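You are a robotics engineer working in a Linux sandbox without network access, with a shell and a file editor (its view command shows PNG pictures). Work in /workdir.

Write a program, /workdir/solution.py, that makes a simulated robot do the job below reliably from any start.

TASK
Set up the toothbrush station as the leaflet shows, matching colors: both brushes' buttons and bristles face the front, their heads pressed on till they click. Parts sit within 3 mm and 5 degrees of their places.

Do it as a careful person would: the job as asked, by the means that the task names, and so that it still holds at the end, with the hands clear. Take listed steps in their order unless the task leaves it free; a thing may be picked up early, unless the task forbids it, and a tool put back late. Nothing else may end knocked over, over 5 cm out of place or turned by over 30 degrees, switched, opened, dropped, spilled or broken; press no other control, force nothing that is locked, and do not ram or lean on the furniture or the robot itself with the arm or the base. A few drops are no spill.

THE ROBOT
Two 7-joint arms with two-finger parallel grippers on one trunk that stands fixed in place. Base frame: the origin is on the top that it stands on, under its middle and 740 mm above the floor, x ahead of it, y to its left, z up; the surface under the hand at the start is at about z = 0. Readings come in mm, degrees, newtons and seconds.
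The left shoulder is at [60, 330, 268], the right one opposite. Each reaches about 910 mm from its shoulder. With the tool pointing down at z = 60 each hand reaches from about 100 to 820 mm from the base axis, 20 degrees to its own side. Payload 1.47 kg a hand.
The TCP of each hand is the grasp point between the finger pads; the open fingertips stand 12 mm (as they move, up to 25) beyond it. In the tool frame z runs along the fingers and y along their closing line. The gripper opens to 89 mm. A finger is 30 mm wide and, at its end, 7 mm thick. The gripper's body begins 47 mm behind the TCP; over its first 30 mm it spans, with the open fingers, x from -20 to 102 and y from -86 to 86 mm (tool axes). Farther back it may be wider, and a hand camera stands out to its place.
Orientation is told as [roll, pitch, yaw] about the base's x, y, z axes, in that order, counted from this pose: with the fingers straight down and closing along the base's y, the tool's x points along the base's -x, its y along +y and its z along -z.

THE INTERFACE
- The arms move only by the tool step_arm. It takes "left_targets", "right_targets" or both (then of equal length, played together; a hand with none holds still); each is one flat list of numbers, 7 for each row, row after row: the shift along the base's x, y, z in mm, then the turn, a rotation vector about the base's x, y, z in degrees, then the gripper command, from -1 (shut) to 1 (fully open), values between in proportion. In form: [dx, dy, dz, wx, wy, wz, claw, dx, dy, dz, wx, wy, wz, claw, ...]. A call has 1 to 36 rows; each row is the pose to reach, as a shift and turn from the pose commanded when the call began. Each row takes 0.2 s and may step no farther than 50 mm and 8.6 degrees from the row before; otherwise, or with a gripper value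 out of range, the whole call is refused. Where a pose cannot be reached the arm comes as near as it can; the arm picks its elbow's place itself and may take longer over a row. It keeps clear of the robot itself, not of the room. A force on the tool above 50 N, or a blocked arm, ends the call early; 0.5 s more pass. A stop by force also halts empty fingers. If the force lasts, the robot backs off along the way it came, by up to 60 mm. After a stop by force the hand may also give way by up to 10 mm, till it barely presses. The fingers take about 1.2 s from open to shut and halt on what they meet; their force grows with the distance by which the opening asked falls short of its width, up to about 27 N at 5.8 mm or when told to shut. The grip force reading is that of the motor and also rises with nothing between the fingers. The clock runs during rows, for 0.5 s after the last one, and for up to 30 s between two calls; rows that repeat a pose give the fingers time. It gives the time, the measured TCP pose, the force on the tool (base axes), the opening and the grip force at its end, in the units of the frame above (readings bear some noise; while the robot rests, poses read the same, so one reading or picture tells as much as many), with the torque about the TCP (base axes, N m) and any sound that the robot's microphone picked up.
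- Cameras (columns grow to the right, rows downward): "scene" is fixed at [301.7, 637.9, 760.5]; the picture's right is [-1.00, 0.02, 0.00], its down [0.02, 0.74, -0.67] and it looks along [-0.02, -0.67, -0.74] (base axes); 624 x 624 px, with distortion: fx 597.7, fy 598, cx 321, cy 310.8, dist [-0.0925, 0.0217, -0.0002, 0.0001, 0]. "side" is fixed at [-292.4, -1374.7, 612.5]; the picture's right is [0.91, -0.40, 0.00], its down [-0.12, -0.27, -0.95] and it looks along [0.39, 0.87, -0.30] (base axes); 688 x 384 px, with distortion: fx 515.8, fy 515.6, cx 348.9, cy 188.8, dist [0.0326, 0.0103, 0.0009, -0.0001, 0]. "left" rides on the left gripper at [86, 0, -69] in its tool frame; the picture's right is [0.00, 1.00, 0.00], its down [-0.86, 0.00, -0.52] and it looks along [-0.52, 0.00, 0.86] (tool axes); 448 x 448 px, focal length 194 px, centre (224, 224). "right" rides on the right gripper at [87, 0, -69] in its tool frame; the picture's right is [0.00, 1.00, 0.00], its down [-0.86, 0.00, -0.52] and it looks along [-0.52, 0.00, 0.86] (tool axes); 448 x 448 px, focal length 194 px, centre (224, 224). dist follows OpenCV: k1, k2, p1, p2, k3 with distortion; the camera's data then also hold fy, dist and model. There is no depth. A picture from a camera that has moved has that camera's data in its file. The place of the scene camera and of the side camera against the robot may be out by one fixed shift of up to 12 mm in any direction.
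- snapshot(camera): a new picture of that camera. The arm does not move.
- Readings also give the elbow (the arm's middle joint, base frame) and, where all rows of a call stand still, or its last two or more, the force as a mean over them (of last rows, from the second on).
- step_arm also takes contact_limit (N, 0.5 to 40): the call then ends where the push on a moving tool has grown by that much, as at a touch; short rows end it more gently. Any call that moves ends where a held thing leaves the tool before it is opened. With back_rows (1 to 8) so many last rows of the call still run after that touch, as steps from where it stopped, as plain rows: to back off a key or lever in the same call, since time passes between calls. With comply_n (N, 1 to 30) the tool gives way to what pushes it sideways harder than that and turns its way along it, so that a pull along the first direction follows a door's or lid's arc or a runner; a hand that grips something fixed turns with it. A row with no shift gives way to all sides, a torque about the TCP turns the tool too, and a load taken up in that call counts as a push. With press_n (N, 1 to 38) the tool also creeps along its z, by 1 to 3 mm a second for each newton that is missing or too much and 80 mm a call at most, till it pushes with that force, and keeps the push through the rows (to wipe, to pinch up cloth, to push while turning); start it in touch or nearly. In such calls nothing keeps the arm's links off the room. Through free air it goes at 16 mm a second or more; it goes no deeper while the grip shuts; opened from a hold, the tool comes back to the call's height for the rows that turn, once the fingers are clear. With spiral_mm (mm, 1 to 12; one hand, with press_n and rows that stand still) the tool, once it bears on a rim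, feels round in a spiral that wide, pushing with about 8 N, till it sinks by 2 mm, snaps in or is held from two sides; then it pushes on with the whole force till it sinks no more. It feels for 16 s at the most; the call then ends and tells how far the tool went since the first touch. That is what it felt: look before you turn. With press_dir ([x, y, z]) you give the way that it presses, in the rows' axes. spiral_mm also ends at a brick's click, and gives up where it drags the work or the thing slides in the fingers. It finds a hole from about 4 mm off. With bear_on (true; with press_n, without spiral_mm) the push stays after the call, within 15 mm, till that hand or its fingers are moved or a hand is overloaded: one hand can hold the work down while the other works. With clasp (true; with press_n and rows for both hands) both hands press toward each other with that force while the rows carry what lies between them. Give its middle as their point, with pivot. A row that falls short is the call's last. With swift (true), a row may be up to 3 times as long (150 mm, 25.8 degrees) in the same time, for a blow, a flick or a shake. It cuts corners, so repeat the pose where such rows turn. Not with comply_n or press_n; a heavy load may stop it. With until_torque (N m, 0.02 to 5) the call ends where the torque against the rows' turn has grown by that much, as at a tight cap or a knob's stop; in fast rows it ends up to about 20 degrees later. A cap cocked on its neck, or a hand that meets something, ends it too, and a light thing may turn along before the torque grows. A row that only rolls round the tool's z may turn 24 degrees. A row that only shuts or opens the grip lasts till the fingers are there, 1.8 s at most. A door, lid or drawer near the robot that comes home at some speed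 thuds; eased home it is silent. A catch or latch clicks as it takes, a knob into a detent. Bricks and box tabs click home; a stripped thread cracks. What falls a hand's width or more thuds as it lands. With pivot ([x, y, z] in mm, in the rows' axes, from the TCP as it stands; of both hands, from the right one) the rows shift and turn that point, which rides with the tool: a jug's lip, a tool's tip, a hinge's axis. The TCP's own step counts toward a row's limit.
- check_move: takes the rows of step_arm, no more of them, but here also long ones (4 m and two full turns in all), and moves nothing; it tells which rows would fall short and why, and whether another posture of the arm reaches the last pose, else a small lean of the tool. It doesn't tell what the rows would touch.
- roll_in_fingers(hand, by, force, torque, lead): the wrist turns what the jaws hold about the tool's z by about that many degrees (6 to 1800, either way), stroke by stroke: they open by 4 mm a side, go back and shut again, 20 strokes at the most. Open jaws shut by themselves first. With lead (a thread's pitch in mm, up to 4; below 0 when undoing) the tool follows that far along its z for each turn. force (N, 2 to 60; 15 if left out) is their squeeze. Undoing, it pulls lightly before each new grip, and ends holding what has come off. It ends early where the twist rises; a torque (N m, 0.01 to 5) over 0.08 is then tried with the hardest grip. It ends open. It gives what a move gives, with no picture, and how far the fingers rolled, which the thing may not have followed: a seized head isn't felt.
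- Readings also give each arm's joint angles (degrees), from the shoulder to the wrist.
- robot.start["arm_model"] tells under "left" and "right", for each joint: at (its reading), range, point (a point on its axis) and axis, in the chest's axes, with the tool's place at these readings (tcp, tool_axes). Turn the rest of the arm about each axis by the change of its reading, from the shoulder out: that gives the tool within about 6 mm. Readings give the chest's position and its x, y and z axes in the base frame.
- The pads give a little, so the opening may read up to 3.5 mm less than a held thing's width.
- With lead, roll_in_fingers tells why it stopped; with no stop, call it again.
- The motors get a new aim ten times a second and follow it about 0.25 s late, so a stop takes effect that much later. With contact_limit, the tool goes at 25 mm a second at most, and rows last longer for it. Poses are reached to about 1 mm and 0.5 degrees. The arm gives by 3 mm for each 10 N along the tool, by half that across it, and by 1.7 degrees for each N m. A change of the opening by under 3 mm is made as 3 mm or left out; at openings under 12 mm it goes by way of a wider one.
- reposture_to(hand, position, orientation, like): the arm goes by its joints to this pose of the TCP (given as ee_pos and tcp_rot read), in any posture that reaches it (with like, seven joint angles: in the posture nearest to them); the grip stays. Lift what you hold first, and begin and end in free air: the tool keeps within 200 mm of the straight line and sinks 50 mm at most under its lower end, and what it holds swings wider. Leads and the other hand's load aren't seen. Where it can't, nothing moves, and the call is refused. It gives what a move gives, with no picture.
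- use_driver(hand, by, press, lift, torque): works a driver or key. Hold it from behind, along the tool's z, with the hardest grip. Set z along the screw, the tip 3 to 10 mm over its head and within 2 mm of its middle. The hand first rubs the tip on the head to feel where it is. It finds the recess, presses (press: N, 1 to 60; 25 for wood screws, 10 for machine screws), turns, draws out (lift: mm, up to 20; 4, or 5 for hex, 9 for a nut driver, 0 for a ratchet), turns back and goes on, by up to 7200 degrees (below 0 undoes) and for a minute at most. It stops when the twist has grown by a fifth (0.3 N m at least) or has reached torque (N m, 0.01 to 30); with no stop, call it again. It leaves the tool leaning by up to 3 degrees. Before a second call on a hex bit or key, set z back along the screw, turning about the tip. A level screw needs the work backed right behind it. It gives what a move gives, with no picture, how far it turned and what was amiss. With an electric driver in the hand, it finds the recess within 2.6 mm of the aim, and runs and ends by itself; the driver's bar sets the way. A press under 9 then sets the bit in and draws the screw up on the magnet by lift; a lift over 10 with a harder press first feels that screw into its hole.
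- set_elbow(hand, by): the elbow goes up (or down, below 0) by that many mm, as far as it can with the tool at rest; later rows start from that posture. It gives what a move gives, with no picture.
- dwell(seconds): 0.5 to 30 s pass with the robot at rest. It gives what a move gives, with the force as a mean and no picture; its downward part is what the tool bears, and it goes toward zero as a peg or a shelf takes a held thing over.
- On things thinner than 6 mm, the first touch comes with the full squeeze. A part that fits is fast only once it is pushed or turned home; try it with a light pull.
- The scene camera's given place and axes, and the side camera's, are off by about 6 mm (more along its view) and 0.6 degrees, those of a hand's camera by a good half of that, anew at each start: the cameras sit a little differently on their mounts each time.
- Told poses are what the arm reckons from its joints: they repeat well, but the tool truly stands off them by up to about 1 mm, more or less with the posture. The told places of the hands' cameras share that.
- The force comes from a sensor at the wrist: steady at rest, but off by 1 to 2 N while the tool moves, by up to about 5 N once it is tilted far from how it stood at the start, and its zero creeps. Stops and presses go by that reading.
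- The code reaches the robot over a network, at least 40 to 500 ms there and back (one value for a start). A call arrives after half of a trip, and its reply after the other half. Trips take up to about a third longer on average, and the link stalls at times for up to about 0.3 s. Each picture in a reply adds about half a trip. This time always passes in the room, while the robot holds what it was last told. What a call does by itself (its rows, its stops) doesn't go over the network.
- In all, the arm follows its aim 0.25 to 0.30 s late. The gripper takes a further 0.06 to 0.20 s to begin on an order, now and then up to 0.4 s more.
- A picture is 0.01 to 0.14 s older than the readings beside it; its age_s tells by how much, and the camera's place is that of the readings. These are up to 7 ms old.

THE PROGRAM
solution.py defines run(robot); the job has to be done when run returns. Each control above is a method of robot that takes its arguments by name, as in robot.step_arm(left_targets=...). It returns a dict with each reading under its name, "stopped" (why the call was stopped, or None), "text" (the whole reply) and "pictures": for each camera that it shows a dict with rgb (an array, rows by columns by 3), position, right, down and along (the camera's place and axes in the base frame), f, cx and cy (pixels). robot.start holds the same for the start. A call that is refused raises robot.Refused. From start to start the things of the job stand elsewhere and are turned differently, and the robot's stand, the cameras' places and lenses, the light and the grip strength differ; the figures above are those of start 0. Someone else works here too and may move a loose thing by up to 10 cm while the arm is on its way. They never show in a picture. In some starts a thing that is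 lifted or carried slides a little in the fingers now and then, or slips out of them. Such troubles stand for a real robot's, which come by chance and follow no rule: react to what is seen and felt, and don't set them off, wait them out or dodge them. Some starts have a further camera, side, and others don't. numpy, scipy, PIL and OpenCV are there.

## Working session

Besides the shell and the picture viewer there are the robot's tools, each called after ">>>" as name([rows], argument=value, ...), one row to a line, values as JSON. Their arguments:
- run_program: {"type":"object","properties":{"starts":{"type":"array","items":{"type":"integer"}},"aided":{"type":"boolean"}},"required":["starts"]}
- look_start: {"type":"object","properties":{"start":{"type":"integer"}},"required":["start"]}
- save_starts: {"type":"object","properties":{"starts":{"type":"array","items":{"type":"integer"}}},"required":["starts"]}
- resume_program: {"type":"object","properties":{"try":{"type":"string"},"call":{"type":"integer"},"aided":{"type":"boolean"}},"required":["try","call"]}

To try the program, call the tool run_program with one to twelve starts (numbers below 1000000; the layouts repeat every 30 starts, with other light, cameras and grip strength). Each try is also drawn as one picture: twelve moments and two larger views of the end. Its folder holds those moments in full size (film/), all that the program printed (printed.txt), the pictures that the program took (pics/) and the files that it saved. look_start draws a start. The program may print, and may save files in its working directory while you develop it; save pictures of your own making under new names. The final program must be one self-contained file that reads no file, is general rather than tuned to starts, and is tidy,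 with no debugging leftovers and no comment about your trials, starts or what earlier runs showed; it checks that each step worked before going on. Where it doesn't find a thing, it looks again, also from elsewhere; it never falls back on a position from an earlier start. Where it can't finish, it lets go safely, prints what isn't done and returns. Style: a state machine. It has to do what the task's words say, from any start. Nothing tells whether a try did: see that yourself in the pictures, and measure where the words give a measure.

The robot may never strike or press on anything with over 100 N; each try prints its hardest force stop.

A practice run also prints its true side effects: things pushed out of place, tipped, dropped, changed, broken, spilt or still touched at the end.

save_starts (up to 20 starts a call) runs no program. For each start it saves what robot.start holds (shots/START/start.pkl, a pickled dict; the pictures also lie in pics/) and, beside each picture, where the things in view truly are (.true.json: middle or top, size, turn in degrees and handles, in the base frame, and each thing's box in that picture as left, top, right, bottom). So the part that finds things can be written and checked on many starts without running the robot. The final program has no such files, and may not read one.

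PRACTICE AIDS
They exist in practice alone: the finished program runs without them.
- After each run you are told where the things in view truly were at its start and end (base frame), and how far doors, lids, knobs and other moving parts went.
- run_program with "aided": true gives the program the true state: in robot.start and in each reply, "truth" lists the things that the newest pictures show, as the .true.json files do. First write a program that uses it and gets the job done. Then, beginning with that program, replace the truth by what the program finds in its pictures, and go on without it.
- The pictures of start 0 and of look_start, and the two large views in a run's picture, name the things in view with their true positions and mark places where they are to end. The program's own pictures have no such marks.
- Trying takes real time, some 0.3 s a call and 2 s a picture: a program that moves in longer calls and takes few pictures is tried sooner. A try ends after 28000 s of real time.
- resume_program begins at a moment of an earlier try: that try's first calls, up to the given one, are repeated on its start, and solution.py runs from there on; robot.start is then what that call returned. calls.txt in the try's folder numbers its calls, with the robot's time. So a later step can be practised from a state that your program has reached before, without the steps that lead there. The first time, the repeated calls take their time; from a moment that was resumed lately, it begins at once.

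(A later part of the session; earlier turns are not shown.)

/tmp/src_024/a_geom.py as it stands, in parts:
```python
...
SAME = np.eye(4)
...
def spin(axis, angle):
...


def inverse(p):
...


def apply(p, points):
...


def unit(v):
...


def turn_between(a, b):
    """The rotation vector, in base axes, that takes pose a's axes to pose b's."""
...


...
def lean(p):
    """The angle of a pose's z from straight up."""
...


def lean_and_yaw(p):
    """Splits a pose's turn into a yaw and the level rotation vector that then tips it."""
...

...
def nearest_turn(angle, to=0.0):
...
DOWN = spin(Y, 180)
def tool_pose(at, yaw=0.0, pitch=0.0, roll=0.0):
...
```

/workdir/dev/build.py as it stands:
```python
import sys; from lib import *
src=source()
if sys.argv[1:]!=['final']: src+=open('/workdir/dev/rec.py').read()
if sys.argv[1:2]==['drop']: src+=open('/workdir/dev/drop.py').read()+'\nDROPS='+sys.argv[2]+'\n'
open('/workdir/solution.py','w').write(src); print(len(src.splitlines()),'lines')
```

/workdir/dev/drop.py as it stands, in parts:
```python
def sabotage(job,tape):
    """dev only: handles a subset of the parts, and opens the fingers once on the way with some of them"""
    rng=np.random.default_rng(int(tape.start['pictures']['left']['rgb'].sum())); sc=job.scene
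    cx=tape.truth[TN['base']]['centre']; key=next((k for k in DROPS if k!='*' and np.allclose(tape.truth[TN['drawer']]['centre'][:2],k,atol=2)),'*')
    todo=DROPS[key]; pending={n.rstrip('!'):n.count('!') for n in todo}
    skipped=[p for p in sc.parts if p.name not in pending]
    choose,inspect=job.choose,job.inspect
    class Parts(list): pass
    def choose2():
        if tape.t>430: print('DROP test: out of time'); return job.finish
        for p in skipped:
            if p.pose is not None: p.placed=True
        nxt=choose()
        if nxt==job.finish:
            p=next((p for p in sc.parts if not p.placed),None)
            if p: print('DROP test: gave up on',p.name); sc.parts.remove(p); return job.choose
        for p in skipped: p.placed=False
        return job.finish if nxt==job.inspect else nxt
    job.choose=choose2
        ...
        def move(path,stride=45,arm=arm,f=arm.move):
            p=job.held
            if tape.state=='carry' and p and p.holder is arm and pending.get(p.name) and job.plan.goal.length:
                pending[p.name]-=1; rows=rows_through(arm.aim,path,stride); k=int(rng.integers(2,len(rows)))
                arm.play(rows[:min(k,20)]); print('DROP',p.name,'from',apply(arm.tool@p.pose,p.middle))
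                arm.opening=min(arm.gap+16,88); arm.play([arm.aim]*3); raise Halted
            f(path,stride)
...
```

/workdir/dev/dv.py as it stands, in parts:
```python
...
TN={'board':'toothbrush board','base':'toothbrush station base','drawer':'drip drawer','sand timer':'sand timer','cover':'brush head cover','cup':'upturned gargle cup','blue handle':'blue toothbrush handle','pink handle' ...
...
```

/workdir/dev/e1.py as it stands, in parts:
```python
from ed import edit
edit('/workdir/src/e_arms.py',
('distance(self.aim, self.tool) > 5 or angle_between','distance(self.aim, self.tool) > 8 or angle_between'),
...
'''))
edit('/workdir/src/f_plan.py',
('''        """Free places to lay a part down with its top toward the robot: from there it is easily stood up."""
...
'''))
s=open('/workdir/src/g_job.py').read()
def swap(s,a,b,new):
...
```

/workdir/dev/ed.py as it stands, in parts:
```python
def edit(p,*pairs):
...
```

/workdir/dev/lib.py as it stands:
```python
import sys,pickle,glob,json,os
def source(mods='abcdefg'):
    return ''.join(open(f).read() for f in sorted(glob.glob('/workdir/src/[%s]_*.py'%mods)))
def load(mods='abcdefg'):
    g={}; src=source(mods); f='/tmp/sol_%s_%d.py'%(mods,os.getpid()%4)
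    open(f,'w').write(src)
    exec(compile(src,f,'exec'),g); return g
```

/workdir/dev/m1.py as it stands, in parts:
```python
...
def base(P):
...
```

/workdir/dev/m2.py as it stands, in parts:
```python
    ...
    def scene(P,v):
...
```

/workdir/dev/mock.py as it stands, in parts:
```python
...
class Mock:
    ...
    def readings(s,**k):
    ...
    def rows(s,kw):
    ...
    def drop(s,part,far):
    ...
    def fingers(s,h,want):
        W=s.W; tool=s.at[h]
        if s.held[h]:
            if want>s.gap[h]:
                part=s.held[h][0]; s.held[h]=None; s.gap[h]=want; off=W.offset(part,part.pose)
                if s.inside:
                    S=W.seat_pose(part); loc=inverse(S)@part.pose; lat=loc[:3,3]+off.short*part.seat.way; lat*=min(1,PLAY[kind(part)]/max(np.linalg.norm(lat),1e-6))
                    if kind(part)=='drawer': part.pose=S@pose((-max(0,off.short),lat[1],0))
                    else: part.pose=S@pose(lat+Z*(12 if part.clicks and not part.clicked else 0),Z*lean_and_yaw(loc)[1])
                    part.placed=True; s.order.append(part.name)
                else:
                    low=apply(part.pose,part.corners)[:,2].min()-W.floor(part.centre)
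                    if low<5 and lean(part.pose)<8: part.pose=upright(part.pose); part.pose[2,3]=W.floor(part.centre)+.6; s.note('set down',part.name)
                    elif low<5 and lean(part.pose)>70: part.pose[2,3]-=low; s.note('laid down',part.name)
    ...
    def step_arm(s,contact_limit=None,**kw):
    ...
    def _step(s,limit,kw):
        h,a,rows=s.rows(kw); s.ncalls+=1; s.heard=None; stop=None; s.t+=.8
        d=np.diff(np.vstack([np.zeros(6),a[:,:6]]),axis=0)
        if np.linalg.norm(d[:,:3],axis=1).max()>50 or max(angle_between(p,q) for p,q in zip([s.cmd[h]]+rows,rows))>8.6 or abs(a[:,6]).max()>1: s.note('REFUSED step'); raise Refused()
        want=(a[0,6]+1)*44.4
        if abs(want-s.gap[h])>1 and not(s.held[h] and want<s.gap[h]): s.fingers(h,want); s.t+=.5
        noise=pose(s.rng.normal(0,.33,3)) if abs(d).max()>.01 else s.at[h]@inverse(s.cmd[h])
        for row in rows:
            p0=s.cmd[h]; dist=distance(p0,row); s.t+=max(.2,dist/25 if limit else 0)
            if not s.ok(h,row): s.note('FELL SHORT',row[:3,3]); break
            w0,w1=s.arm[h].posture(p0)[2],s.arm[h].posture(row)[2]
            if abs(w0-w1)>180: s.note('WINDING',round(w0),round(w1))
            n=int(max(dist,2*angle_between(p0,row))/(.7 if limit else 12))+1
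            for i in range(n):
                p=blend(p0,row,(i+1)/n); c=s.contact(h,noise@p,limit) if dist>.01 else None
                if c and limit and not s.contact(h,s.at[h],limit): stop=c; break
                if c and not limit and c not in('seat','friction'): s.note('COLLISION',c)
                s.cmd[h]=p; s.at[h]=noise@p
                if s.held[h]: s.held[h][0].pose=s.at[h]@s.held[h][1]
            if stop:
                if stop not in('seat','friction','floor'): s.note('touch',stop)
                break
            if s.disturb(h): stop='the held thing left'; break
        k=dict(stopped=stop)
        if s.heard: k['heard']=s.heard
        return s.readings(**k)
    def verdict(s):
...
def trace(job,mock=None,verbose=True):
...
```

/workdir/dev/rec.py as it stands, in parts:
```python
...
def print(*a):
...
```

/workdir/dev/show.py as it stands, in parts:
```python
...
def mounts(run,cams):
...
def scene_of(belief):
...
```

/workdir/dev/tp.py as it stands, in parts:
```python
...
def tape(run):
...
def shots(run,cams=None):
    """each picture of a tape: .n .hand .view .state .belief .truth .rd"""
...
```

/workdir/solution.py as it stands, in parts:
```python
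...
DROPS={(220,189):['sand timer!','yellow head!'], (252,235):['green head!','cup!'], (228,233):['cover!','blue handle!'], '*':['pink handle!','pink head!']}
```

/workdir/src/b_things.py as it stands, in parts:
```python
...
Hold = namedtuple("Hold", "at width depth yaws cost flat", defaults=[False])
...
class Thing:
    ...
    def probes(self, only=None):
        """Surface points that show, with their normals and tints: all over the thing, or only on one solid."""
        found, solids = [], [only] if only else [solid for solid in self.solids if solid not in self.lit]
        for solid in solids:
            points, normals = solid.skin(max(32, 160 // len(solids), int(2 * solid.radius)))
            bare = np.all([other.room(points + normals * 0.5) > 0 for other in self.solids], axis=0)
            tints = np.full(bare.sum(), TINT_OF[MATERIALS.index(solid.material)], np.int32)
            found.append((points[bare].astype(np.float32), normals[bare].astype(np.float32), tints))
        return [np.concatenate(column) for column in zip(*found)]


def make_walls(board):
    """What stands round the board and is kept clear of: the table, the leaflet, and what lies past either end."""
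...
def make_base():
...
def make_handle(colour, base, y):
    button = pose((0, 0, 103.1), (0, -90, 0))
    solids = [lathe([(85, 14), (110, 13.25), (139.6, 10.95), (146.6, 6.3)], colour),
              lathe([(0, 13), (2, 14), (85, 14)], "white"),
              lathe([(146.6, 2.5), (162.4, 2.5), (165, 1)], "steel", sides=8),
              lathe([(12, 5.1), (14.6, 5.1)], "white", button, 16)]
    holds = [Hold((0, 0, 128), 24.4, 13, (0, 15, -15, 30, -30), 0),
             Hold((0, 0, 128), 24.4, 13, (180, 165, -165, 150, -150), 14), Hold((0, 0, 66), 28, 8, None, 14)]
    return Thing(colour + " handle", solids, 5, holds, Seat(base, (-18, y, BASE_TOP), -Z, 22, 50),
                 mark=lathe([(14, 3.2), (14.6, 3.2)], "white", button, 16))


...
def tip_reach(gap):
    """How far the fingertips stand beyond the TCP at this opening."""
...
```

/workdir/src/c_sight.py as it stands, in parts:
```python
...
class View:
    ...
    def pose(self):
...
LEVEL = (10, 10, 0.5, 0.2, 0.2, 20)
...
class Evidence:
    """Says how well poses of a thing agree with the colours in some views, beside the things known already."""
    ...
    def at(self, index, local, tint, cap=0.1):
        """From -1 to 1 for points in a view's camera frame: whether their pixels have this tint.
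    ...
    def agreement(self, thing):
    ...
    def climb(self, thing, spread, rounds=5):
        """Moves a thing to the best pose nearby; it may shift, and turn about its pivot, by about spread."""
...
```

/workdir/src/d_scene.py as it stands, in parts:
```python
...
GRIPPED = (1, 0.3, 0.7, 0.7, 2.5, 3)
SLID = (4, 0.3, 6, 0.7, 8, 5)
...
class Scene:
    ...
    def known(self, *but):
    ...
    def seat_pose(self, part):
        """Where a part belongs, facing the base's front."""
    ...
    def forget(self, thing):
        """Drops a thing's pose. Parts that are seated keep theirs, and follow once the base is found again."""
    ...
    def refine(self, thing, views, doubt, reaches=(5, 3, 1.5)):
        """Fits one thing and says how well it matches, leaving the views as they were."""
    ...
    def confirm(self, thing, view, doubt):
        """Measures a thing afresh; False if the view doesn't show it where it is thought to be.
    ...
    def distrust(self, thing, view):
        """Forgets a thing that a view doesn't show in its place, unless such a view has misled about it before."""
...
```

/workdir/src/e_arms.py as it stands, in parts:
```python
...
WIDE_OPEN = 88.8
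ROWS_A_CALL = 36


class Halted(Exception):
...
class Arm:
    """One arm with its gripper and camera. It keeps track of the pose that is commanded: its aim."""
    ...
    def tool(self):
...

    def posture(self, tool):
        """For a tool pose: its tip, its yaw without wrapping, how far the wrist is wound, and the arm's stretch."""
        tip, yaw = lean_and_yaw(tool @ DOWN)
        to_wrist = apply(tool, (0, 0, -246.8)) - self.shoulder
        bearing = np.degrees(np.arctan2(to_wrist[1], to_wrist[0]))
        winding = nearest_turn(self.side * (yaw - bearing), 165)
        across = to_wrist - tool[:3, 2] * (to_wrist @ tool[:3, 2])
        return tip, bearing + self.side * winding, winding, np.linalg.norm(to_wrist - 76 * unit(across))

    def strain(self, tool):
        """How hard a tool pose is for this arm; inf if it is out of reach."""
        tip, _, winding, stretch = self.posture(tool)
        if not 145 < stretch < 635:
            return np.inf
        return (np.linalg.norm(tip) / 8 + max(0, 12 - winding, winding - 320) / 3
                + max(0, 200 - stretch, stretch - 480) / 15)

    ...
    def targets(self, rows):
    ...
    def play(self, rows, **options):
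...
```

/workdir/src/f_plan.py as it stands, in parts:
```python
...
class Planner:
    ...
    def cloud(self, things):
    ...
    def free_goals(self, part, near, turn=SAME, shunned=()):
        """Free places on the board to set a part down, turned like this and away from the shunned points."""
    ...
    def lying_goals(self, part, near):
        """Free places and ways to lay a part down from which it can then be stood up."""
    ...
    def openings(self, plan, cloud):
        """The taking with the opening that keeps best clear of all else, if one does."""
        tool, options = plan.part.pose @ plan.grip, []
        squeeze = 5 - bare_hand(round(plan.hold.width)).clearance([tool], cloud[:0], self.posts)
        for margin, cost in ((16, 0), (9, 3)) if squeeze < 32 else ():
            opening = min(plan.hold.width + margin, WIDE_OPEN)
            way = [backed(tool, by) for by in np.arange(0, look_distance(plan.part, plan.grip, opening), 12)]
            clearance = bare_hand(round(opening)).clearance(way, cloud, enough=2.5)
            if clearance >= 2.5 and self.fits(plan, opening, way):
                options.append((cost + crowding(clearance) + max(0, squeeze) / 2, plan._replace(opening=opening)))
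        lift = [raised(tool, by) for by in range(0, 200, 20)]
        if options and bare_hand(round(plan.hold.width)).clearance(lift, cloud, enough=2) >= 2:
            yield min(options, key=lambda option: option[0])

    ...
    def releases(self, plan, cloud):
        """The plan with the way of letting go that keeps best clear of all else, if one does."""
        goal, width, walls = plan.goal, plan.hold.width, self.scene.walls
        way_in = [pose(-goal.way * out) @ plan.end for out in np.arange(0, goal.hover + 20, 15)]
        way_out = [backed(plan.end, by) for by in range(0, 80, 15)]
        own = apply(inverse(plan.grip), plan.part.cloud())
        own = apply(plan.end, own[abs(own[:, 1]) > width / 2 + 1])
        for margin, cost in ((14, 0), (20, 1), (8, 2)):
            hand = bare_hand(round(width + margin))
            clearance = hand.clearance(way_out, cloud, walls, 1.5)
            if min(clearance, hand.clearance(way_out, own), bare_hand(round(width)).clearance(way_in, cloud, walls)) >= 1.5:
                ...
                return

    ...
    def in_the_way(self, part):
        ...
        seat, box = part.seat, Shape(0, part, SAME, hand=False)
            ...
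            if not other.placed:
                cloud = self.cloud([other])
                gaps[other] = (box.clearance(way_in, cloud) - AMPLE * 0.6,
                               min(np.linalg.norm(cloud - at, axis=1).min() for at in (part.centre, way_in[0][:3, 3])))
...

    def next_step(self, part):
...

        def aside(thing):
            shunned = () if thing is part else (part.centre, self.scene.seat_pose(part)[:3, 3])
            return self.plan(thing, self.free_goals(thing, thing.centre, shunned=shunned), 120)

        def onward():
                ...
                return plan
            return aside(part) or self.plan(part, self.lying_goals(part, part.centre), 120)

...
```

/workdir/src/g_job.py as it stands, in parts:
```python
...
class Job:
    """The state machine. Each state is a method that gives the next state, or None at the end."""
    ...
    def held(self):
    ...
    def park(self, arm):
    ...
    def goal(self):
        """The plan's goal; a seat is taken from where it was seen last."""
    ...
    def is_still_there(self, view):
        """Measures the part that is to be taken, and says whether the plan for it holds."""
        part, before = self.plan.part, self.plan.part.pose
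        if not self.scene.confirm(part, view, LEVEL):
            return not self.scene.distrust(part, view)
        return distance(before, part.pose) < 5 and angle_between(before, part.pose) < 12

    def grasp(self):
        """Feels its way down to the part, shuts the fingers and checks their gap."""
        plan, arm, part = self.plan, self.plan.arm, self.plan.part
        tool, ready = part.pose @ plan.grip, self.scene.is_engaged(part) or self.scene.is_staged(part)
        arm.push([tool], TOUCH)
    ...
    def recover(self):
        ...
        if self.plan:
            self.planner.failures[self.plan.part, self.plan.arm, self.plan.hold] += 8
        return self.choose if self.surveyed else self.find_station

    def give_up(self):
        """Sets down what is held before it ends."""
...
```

View /tmp/m.png

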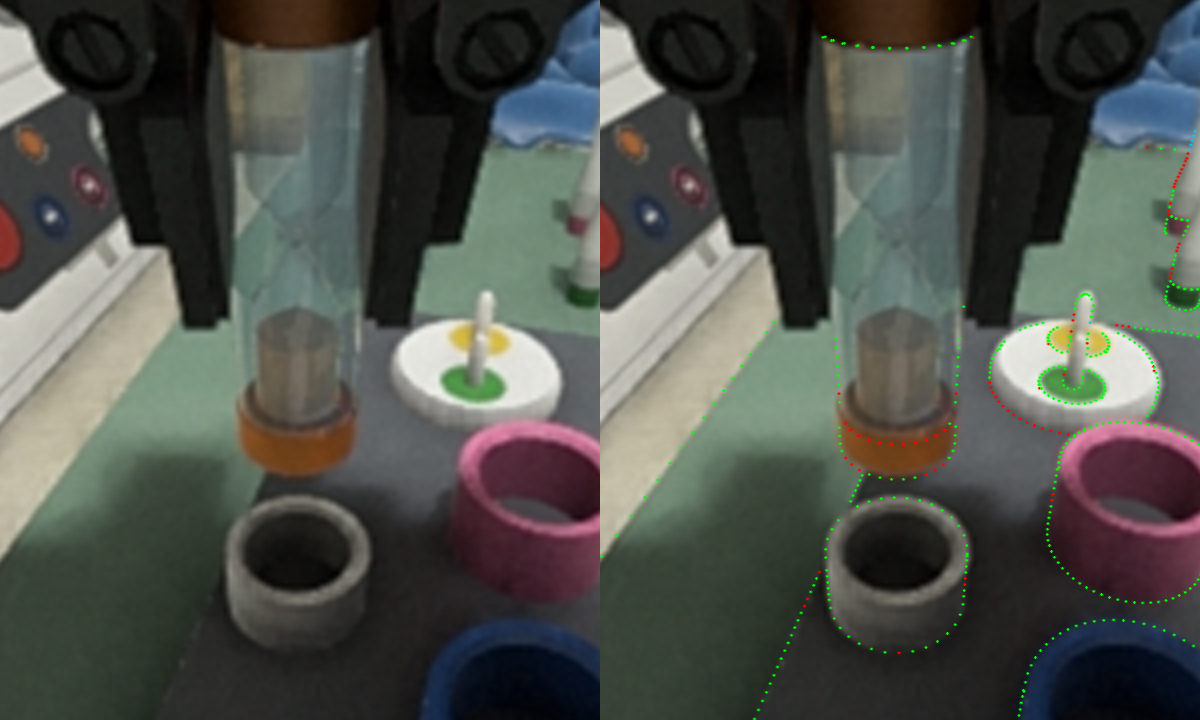

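```bash
cd /workdir/dev; export OMP_NUM_THREADS=1; cat dv.py | head -40; cat > ev_held.py <<'E'
"""all first in-hand measurements of recorded runs: score of each hypothesis and its error"""
from show import *
for d in sorted(glob.glob('/workdir/runs/02*')+glob.glob('/workdir/runs/019*')):
    run=os.path.basename(d)
    try: S,cams=shots(run); mounts(run,cams)
    except Exception: continue
    for s in S:
        if s.state!='align': continue
        sc=scene_of(s.belief); part=next((p for p in sc.parts if p.holder),None)
        if not part or sys.argv[1:] and sys.argv[1] not in part.name or sc.base.pose is None: continue
        hold=min(part.holds,key=lambda h:np.linalg.norm(apply(part.pose,h.at)-(0,0,tip_reach(h.width)-h.depth))); part.pivot=np.array(hold.at,float)
        view=s.view; gripped, evidence = part.pose, Evidence([view], sc.known(part)); twist=np.r_[np.ones(5), 0.03 if hold.flat else 1]; out=[]; t=s.truth[TN[part.name]]; sco=[]
        for spread, handicap in ((None, 0), ((4, 0, 6, 0, 6, 5), 0.1), ((10, 0, 14, 0, 30, 10), 0.2)):
            part.pose, trial = gripped, twist * (SLID if spread else GRIPPED)
            if spread: evidence.climb(part, twist * spread, 6)
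            match = sc.refine(part, [view], trial, (4, 2.5, 1.5)); a=evidence.agreement(part); sco.append(match.share+.5*a-handicap)
            out.append(f'{match.share:.2f} {a:5.2f} e{np.linalg.norm(apply(view.tool@part.pose,part.middle)-t["centre"]):4.1f}')
        print(run[1:],s.n,part.name[:8],hold.at[2],' | '.join(out),'->',np.argmax(sco))
E
python ev_held.py | awk '!/-> 0$/ || /sand/' | tail -60
```

```text
"""dev helpers: views from saved data, overlays, truth poses"""
import sys,time,pickle,json; sys.path.insert(0,'/workdir/dev')
from lib import *
from lay import layout
G=load(); globals().update(G)
def tool_of(rd,h):
    r=rd[h+'_tcp_rot']; return tool_pose(rd[h+'_ee_pos'],r[2],r[1],r[0])
def mkview(cams,h,pic,rd):
    return View(cams[h],pic,tool_of(rd,h),[(gripper(int(round(rd[k+'_finger_gap']))),tool_of(rd,k)) for k in('left','right')])
def start_views(s,cams):
    st=pickle.load(open(f'/workdir/shots/{s}/start.pkl','rb'))
    return [mkview(cams,h,st['pictures'][h],st) for h in('left','right')]
TN={'board':'toothbrush board','base':'toothbrush station base','drawer':'drip drawer','sand timer':'sand timer','cover':'brush head cover','cup':'upturned gargle cup','blue handle':'blue toothbrush handle','pink handle':'pink toothbrush handle',**{c+' head':c+' brush head' for c in('green','yellow','blue','pink')}}
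def err(th,L,p=None):
    t=L.get(TN[th.name]); p=th.pose if p is None else p
    if t is None: return None
    c=apply(p,th.middle); dy=nearest_turn(lean_and_yaw(p)[1]-t['yaw']-90) if th.faced else 0
    return np.r_[c-t['centre'],dy,lean(p)-t.get('tilt',0)]
def overlay(v,things,show=None,s=2,crop=None,hands=False,reach=1.5):
    im=cv2.resize(v.rgb[...,::-1].astype(np.uint8),None,fx=s,fy=s,interpolation=cv2.INTER_CUBIC)
    def dot(u,c): cv2.circle(im,tuple(np.round(((u+.5)*s-.5)*4).astype(int)),3,c,-1,cv2.LINE_AA,2)
    for th in (show or things):
        e=find_edges(v,th,things,reach)
        if e is None: continue
        for u,m,c,st in zip(v.pixels(e.points),e.miss,e.clear,e.step): dot(u,(255,200,0) if c<.4 else (0,255,0) if abs(m-v.sway[3]*st)<.9 else (0,0,255))
    if hands:
        for sol,pl in v.hands:
            for so in sol:
                loc=apply(inverse(v.pose)@pl,so.rings)
                if (loc[...,2]>10).all():
                    u=((v.pixels(loc)+.5)*s-.5).astype(np.int32); cv2.polylines(im,[np.ascontiguousarray(q) for q in list(u)+list(u.transpose(1,0,2))],True,(0,255,255),1)
    if crop is not None: im=im[crop[1]*s:crop[3]*s,crop[0]*s:crop[2]*s]
    return np.ascontiguousarray(im[::-1,::-1])
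def sheet(ims,cols=3,out='/tmp/m.png'):
    ims=list(ims)
    while len(ims)%cols: ims.append(np.zeros_like(ims[0]))
    cv2.imwrite(out,np.vstack([np.hstack(ims[i:i+cols]) for i in range(0,len(ims),cols)]))
np.set_printoptions(precision=1,suppress=True,linewidth=200)
def true_things(L):
    board=make_board(); base=make_base(); parts=make_parts(base); out=[]
19_start32 198 sand tim 68 0.94  0.21 e 1.4 | 0.96  0.21 e 2.8 | 0.84  0.20 e 9.6 -> 0
19_start37 119 drawer 10 0.26  0.33 e24.1 | 0.17  0.79 e26.0 | 0.05  0.78 e35.6 -> 1
19_start48 59 sand tim 68 0.95  0.23 e 1.2 | 0.95  0.27 e 2.4 | 0.77  0.24 e13.3 -> 0
19_start51 60 sand tim 68 0.80  0.26 e 0.9 | 0.80  0.27 e 1.4 | 0.78  0.26 e 1.8 -> 0
24_start62 56 sand tim 68 0.93  0.21 e 1.6 | 0.84  0.22 e 9.2 | 0.85  0.22 e11.9 -> 0
24_start67 125 sand tim 68 0.93  0.24 e 0.6 | 0.93  0.22 e 2.2 | 0.72  0.34 e15.9 -> 0
24_start72 65 sand tim 68 0.91  0.21 e 1.7 | 0.91  0.24 e 2.6 | 0.90  0.21 e 2.9 -> 0
24_start78 56 sand tim 68 0.94  0.19 e 2.2 | 0.94  0.22 e 3.7 | 0.84  0.22 e 9.9 -> 0
24_start78 174 cup 48 0.45  0.36 e 7.3 | 0.68  0.74 e 2.1 | 0.19  0.80 e41.5 -> 1
25_start33 55 sand tim 45 0.78  0.17 e 1.5 | 0.85  0.36 e 5.4 | 0.84  0.30 e 5.5 -> 1
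25_start33 58 sand tim 45 0.81  0.20 e 5.0 | 0.81  0.20 e 5.1 | 0.81  0.21 e 5.1 -> 0Traceback (most recent call last):
  File "/workdir/dev/ev_held.py", line 9, in <module>
    sc=scene_of(s.belief); part=next((p for p in sc.parts if p.holder),None)
  File "/workdir/dev/show.py", line 13, in scene_of
    t.pose,h,t.placed=belief[t.name]; t.holder=h and Hand(h)
                      ~~~~~~^^^^^^^^
KeyError: 'pink handle'
```

```bash
cd /workdir/dev; export OMP_NUM_THREADS=1; cp -r ../src /tmp/src_025; cat ev_find.py | head -40; cat ed.py; python - <<'E'
from ed import edit
edit('src/b_things.py',
 ("found, solids = [], [only] if only else [solid for solid in self.solids if solid not in self.lit]",
  "found, solids = [], [only] if only else [solid for solid in self.solids if solid.material not in (\"lit\", \"tube\")]"),
 ("""    holds = [Hold((0, 0, 128), 24.4, 13, (0, 15, -15, 30, -30), 0),
             Hold((0, 0, 128), 24.4, 13, (180, 165, -165, 150, -150), 14), Hold((0, 0, 66), 28, 8, None, 14)]""",
  """    holds = [Hold((0, 0, 128), 24.4, 13, (0, 15, -15, 30, -30), 0), Hold((0, 0, 128), 24.4, 13, None, 13),
             Hold((0, 0, 66), 28, 8, None, 14)]"""))
edit('src/e_arms.py',
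 ("""    def posture(self, tool):
        \"\"\"For a tool pose: its tip, its yaw without wrapping, how far the wrist is wound, and the arm's stretch.\"\"\"
        tip, yaw = lean_and_yaw(tool @ DOWN)
        to_wrist = apply(tool, (0, 0, -246.8)) - self.shoulder
        bearing = np.degrees(np.arctan2(to_wrist[1], to_wrist[0]))
        winding = nearest_turn(self.side * (yaw - bearing), 165)
        across = to_wrist - tool[:3, 2] * (to_wrist @ tool[:3, 2])
        return tip, bearing + self.side * winding, winding, np.linalg.norm(to_wrist - 76 * unit(across))
""",
 """    def wrist(self, tool):
        \"\"\"For a tool pose: where the forearm ends, and the axis of the joint there.\"\"\"
        behind = apply(tool, BEHIND_TOOL)
        axis = unit(np.cross(tool[:3, 2], behind - self.shoulder))
        return behind + 76 * np.cross(tool[:3, 2], axis), axis

    def wrist_room(self, tool, cloud):
        \"\"\"The gap between the wrist's housing and a cloud of points.\"\"\"
        middle, axis = self.wrist(tool)
        along = np.clip((cloud - middle) @ axis, -60, 60)
        return np.linalg.norm(cloud - middle - along[:, None] * axis, axis=1).min(initial=np.inf) - 50

    def posture(self, tool):
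        \"\"\"For a tool pose: its tip, its yaw without wrapping, how far the wrist is wound, and the arm's stretch.\"\"\"
        tip, yaw = lean_and_yaw(tool @ DOWN)
        x, y, _ = apply(tool, BEHIND_TOOL) - self.shoulder
        bearing = np.degrees(np.arctan2(y, x))
        winding = nearest_turn(self.side * (yaw - bearing), 165)
        return tip, bearing + self.side * winding, winding, np.linalg.norm(self.wrist(tool)[0] - self.shoulder)
"""),
 ("""                + max(0, 200 - stretch, stretch - 480) / 15)""",
  """                + max(0, 200 - stretch, stretch - 480) / 15 + max(0, self.shoulder[0] - apply(tool, BEHIND_TOOL)[0]))"""),
 ("ROWS_A_CALL = 36\n","ROWS_A_CALL = 36\nBEHIND_TOOL = (0, 0, -246.8)\n"))
edit('src/f_plan.py',
 ("""        for margin, cost in ((16, 0), (9, 3)) if squeeze < 32 else ():""",
  """        margins = [(16, 0), (9, 3)] + [(5, 12)] * (lean(plan.part.pose) > 45)
        for margin, cost in margins if squeeze < 32 and plan.arm.wrist_room(tool, cloud) > 0 else ():"""),
 ("""        for margin, cost in ((14, 0), (20, 1), (8, 2)):""",
  """        for margin, cost in ((14, 0), (20, 1), (8, 2)) if plan.arm.wrist_room(plan.end, cloud) > 0 else ():"""),
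 ("""                cloud = self.cloud([other])
""","""                cloud = apply(other.pose, other.cloud())
"""),
 ("""        def aside(thing):
            shunned = () if thing is part else (part.centre, self.scene.seat_pose(part)[:3, 3])
            return self.plan(thing, self.free_goals(thing, thing.centre, shunned=shunned), 120)
""","""        def aside(thing, limit=150):
            shunned = () if thing is part else (part.centre, self.scene.seat_pose(part)[:3, 3])
            return self.plan(thing, self.free_goals(thing, thing.centre, shunned=shunned), limit)
"""),
 ("return aside(part) or self.plan(part, self.lying_goals(part, part.centre), 120)","return aside(part, 85) or self.plan(part, self.lying_goals(part, part.centre), 120)"))
edit('src/g_job.py',
 ("""        \"\"\"Measures the part that is to be taken, and says whether the plan for it holds.\"\"\"
        part, before = self.plan.part, self.plan.part.pose
        if not self.scene.confirm(part, view, LEVEL):
            return not self.scene.distrust(part, view)
""","""        \"\"\"Measures the part that is to be taken, and says whether the plan for it holds.

        Its spin doesn't matter if it is taken where it is round, only to be set down elsewhere.
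        \"\"\"
        plan, part, before = self.plan, self.plan.part, self.plan.part.pose
        if not self.scene.confirm(part, view, LEVEL):
            return not self.scene.distrust(part, view)
        if part.mark and not plan.hold.flat and not plan.goal.length:
            part.pose = part.pose @ spin(Z, -lean_and_yaw(inverse(before) @ part.pose)[1])
"""),
 ("""            self.planner.failures[self.plan.part, self.plan.arm, self.plan.hold] += 8
""","""            self.planner.failures[self.plan.part, self.plan.arm, self.plan.hold] += 8
            with suppress(Halted, self.robot.Refused):
                self.park(self.plan.arm)
"""))
E
python - <<'E'
from dv import *
st=pickle.load(open('/workdir/shots/0/start.pkl','rb')); a=Arm(None,st,'left',1)
print(a.wrist(tool_pose((215.8,138.8,70.5),-4,59.1,-16.3)))
h=make_handle('blue',make_base(),0); print(a.wrist_room(tool_pose((215.8,138.8,70.5),-4,59.1,-16.3),apply(pose((378,290,8.5)),h.cloud())))
E
```

```text
"""scores of true and false finds on the find/survey view groups"""
from show import *
def best(sc,thing,views,area):
    ev=Evidence(views,sc.known(thing)); out=[]
    for batch in sc.guesses(thing,ev,area):
        for floor,thing.pose in batch:
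            m=sc.settle(thing,views,floor); out.append((m.share+ev.agreement(thing),m.share,m.length,thing.pose))
        if max(o[0] for o in out)>1.2: break
    return max([o for o in out if o[1]>.42 and o[2]>40],key=lambda o:o[0],default=None)
T={};F=[]
for run in sys.argv[1:]:
    S,cams=shots(run); mounts(run,cams); groups=[]; seen=[]
    for a,s in zip(S,S[1:]):
        if s.state=='find':
            if a.state!='find' or s.n-a.n>3: groups.append([])
            groups[-1].append(s)
    for g in groups:
        s=g[-1]; key=(s.hand,*np.round(s.view.tool[:2,3]/40))
        if key in seen or len(g)<2: continue
        seen.append(key); sc=scene_of(s.belief); views=[x.view for x in g]; c=np.mean([v.tool[:3,3] for v in views],0)
        tt=s.truth[TN['base']]; sc.base.pose=pose(np.array(tt['centre'])-(0,0,25))@spin(Z,tt['yaw']+90)
        for t in [sc.base]+sc.parts:
            if t.holder: continue
            p0=t.pose; t.pose=None; tc=np.array(s.truth[TN[t.name]]['centre']); o=best(sc,t,views,square(c,200)); t.pose=p0
            inside=(abs(tc-c)[:2]<170).all()
            if o and np.linalg.norm(apply(o[3],t.middle)-tc)<8: T.setdefault(t.name,[]).append('%.2f/%.2f'%o[:2])
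            elif o: F.append((run[4:],s.n,t.name,'%.2f/%.2f/%.0f'%o[:3],'lean %.0f'%lean(o[3]),'off %.0f'%np.linalg.norm(apply(o[3],t.middle)-tc),'IN' if inside else ''))
            elif inside: T.setdefault(t.name,[]).append('MISS%s#%d'%(run[9:],s.n))
for k,v in T.items(): print(k,' '.join(sorted(v)))
for f in F: print(*f)
def edit(p,*pairs):
    p=p if p.startswith('/') else '/workdir/'+p
    s=open(p).read()
    for a,b in pairs:
        assert s.count(a)==1,(p,a,s.count(a)); s=s.replace(a,b)
    open(p,'w').write(s)
(array([384.1, 239.3, 238.6]), array([-0.2, -0.8,  0.6]))
-17.964442443989633
```

```bash
cd /workdir/dev; export OMP_NUM_THREADS=1; cat > mc.py <<'E'
"""python mc.py seed0 seed1 [v]: one part lies somewhere along its way; does the job get it into its seat?"""
from mock import *
class Done(Exception): pass
for seed in range(int(sys.argv[1]),int(sys.argv[2])):
    v=len(sys.argv)>3; rng=np.random.default_rng(seed); st=int(rng.integers(30)); k=int(rng.integers(1,10)); t0=time.process_time()
    m=Mock(st,'',seed,v); W=m.W
    for p in W.parts[:k]: p.pose=W.seat_pose(p); p.placed=True; p.clicked=p.clicks
    part=W.parts[k]; part.pose=pose((W.seat_pose(part)-part.pose)[:3,3]*rng.random())@part.pose
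    free=m.free; m.free=lambda p,room=1: free(p,room); m.drop(part,35); c0=part.centre; d0=part.pose[:3,2]
    job=Job(m); sc=job.scene
    for a,b in zip([sc.board,sc.base]+sc.parts,[W.board,W.base]+W.parts): a.pose=b.pose.copy(); a.placed=b.placed; a.clicked=b.clicked
    for a in job.arms: q=m.mount[a.name]; a.camera.mount=np.r_[q[:3,3],turn_between(SAME,q)]
    sc.walls=make_walls(sc.board); sc.pegs=[p.pose[:3,3] for p in sc.parts if 'head' in p.name and not p.placed and p is not sc.parts[k]]; job.surveyed=True
    sc.forget(sc.parts[k]); trace(job,m,v); steps=[]; ns=job.planner.next_step
    def next_step(p):
        if all(q.placed for q in sc.parts[:k+1]) or len(steps)>9: raise Done
        pl=ns(p); steps.append('-' if not pl else ('' if pl.part is p else pl.part.name[:6]+':')+('seat' if pl.goal.length else 'lay' if lean(pl.goal.pose)>45 else 'up')); return pl
    job.planner.next_step=next_step; job.find_station=job.choose
    import io,contextlib
    try:
        with contextlib.redirect_stdout(sys.stdout if v else io.StringIO()): job.run()
    except Done: pass
    except Exception:
        import traceback; traceback.print_exc()
    bad=[n for n,_ in m.verdict() if n in [p.name for p in W.parts[:k+1]]]
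    print(seed,st,part.name,'BAD' if bad else 'ok',np.round(apply(inverse(W.base.pose),c0)[:2]),d0[:2],steps,[l for l in m.log if 'down' not in l],'sim %.0f cpu %.0f'%(m.t,time.process_time()-t0),flush=True)
E
timeout 200 python mc.py 0 4
python - <<'E'
s=open('/workdir/dev/drop.py').read()
s=s.replace("""                arm.play(rows[:min(k,20)]); print('DROP',p.name,'from',apply(arm.tool@p.pose,p.middle))
                arm.opening=min(arm.gap+16,88); arm.play([arm.aim]*3); raise Halted""",
"""                k=min(max(k,5),len(rows)-1,18); kw=arm.targets(rows[:k+3]); flat=kw[arm.name+'_targets']; arm.opening=min(arm.gap+16,88)
                for i in range(k,len(flat)//7): flat[7*i+6]=2*arm.opening/88.8-1
                arm.readings.update(tape.step_arm(**kw)); arm.aim=arm.tool; print('DROP',p.name,'near',apply(arm.tool@p.pose,p.middle)); raise Halted""")
s=s.replace("tape.t>430","tape.t>DROPS.get('time',430)").replace("if k!='*' and","if isinstance(k,tuple) and")
s=s.replace("todo=DROPS[key];","todo=DROPS[key]\n    if isinstance(todo,int): chosen=rng.choice(10,todo,replace=False,p=np.array([1,2,2,2,1,1,2,2,2,2])/17); todo=[p.name+'!'*(i in chosen) for i,p in enumerate(sc.parts)]\n   ")
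s=s.replace("if p: print('DROP test: gave up on',p.name); sc.parts.remove(p); return job.choose","if p and not job.ending: print('DROP test: gave up on',p.name); job.tries[p]=0; skipped.extend(q for q in sc.parts if q is p or q.seat.on is p); return job.choose")
s=s.replace("if p.pose is not None: p.placed=True","p.placed=True").replace("return job.finish if nxt==job.inspect else nxt","return job.finish if nxt==job.inspect and skipped else nxt")
open('/workdir/dev/drop.py','w').write(s); print(s)
E
```

```text
0 25 pink handle ok [ 82. 181.] [-0.6  0.8] ['lay', 'up', 'seat'] [] sim 96 cpu 13
1 14 cup ok [-18. 189.] [-0.2  1. ] ['pink h:up', 'lay', 'up', 'seat'] [] sim 113 cpu 33
2 25 green head ok [ -63. -211.] [-0.8 -0.6] ['lay', 'up', 'seat'] [] sim 96 cpu 11
3 24 sand timer BAD [ 66. 163.] [ 0.1 -1. ] ['pink h:up', 'lay', 'seat', 'seat', 'seat', 'seat', 'seat', 'seat', 'seat', 'seat'] ['touch held sand timer hits base', 'touch held sand timer hits base', 'touch held sand timer hits base', 'touch held sand timer hits base', 'touch held sand timer hits base', 'touch held sand timer hits base', 'touch held sand timer hits base'] sim 846 cpu 67


def sabotage(job,tape):
    """dev only: handles a subset of the parts, and opens the fingers once on the way with some of them"""
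    rng=np.random.default_rng(int(tape.start['pictures']['left']['rgb'].sum())); sc=job.scene
    cx=tape.truth[TN['base']]['centre']; key=next((k for k in DROPS if isinstance(k,tuple) and np.allclose(tape.truth[TN['drawer']]['centre'][:2],k,atol=2)),'*')
    todo=DROPS[key]
    if isinstance(todo,int): chosen=rng.choice(10,todo,replace=False,p=np.array([1,2,2,2,1,1,2,2,2,2])/17); todo=[p.name+'!'*(i in chosen) for i,p in enumerate(sc.parts)]
    pending={n.rstrip('!'):n.count('!') for n in todo}
    skipped=[p for p in sc.parts if p.name not in pending]
    choose,inspect=job.choose,job.inspect
    class Parts(list): pass
    def choose2():
        if tape.t>DROPS.get('time',430): print('DROP test: out of time'); return job.finish
        for p in skipped:
            p.placed=True
        nxt=choose()
        if nxt==job.finish:
            p=next((p for p in sc.parts if not p.placed),None)
            if p and not job.ending: print('DROP test: gave up on',p.name); job.tries[p]=0; skipped.extend(q for q in sc.parts if q is p or q.seat.on is p); return job.choose
        for p in skipped: p.placed=False
        return job.finish if nxt==job.inspect and skipped else nxt
    job.choose=choose2
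    nxt0=job.planner.next_step
    def next_step(part):
        for p in skipped: p.placed=False
        return nxt0(part)
    job.planner.next_step=next_step
    for arm in job.arms:
        def move(path,stride=45,arm=arm,f=arm.move):
            p=job.held
            if tape.state=='carry' and p and p.holder is arm and pending.get(p.name) and job.plan.goal.length:
                pending[p.name]-=1; rows=rows_through(arm.aim,path,stride); k=int(rng.integers(2,len(rows)))
                k=min(max(k,5),len(rows)-1,18); kw=arm.targets(rows[:k+3]); flat=kw[arm.name+'_targets']; arm.opening=min(arm.gap+16,88)
                for i in range(k,len(flat)//7): flat[7*i+6]=2*arm.opening/88.8-1
                arm.readings.update(tape.step_arm(**kw)); arm.aim=arm.tool; print('DROP',p.name,'near',apply(arm.tool@p.pose,p.middle)); raise Halted
            f(path,stride)
        arm.move=move
```

```bash
cd /workdir/dev; export OMP_NUM_THREADS=1; timeout 100 python mc.py 3 4 v 2>&1 | head -60 | cut -c1-220
```

```text
    0 choose     0.0s 
   16 find       1.2s base:0.4 drawer:0.4 sand timer:0.6 yellow head:0.0 green head:0.0 cover:0.0 cup:0.0 pink handle:0.0 blue handle:0.0 blue head:0.0 pink head:0.0
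   16 choose    11.4s pink handle left hold z128 pick [  0.   -0.    5.   15.8 324.9] place [  0.   -0.   30.   38.8 224.8] open 40.4 rel 38.4 ASIDE
   27 approach   0.4s 
   32 grasp      0.0s 
   35 carry      0.0s 
   35 align      0.2s 
   37 insert     0.0s 
      MOCK set down pink handle
   41 release    0.0s 
   41 verify     0.2s 
   42 choose     6.6s sand timer left hold z45 pick [ -0.3  -0.   93.4 105.9 337.1] place [ -0.    0.  270.  278.9 347.4] open 37.6 rel 35.6 ASIDE
   48 approach   0.2s 
   51 grasp      0.0s 
   60 carry      0.2s 
   61 align      0.3s 
   63 insert     0.0s 
      MOCK laid down sand timer
   66 release    0.0s 
   67 verify     0.2s 
   67 choose     0.7s sand timer left hold z45 pick [ 45.   -0.  270.  300.8 418.4] place [-45.   -0.  270.  280.1 299.2] open 37.6 rel 35.6 SEAT
   74 approach   0.2s 
   78 grasp      0.0s 
   83 carry      0.1s 
   84 align      0.3s 
      MOCK touch held sand timer hits base
   87 insert     0.0s 
   88 back_off   0.0s 
   88 align      0.2s 
   91 insert     0.0s 
   92 back_off   0.0s 
   94 insert     0.0s 
   95 back_off   0.0s 
   96 insert     0.0s 
   97 back_off   0.0s 
   99 insert     0.0s 
  100 back_off   0.0s 
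  101 insert     0.0s 
  103 back_off   0.0s 
  104 insert     0.0s 
  105 back_off   0.0s 
  107 insert     0.0s 
  108 back_off   0.0s 
  109 insert     0.0s 
  111 back_off   0.0s 
  112 insert     0.0s 
  114 back_off   0.0s 
  137 find       0.7s base:0.2 drawer:0.2 sand timer:666.1 yellow head:0.0 green head:0.0 cover:0.0 cup:0.0 pink handle:0.6 blue handle:0.0 blue head:0.0 pink head:0.0
  142 replan     0.1s 
  147 carry      0.0s 
  147 align      0.3s 
  150 insert     0.0s 
  151 back_off   0.0s 
  153 insert     0.0s 
  154 back_off   0.0s 
  155 insert     0.0s 
  157 back_off   0.0s 
  158 insert     0.0s 
  159 back_off   0.0s 
  161 insert     0.0s 
```

```bash
cd /workdir/dev; export OMP_NUM_THREADS=1; python - <<'E'
from ed import edit
edit('dev/mock.py',("                if s.held[h]: s.held[h][0].pose=s.at[h]@s.held[h][1]\n","""                if s.held[h]:
                    q=s.held[h][0]; q.pose=s.at[h]@s.held[h][1]
                    if q.sand is not None and lean(q.pose)>140: q.pose=q.reversed; s.held[h][1]=inverse(s.at[h])@q.pose
"""))
E
python build.py drop "{'*':4,'time':760}"; cp -r ../src /tmp/src_026; nohup python mc.py 3 130 > /tmp/mc1.log 2>&1 &
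```

```text
2026 lines
```

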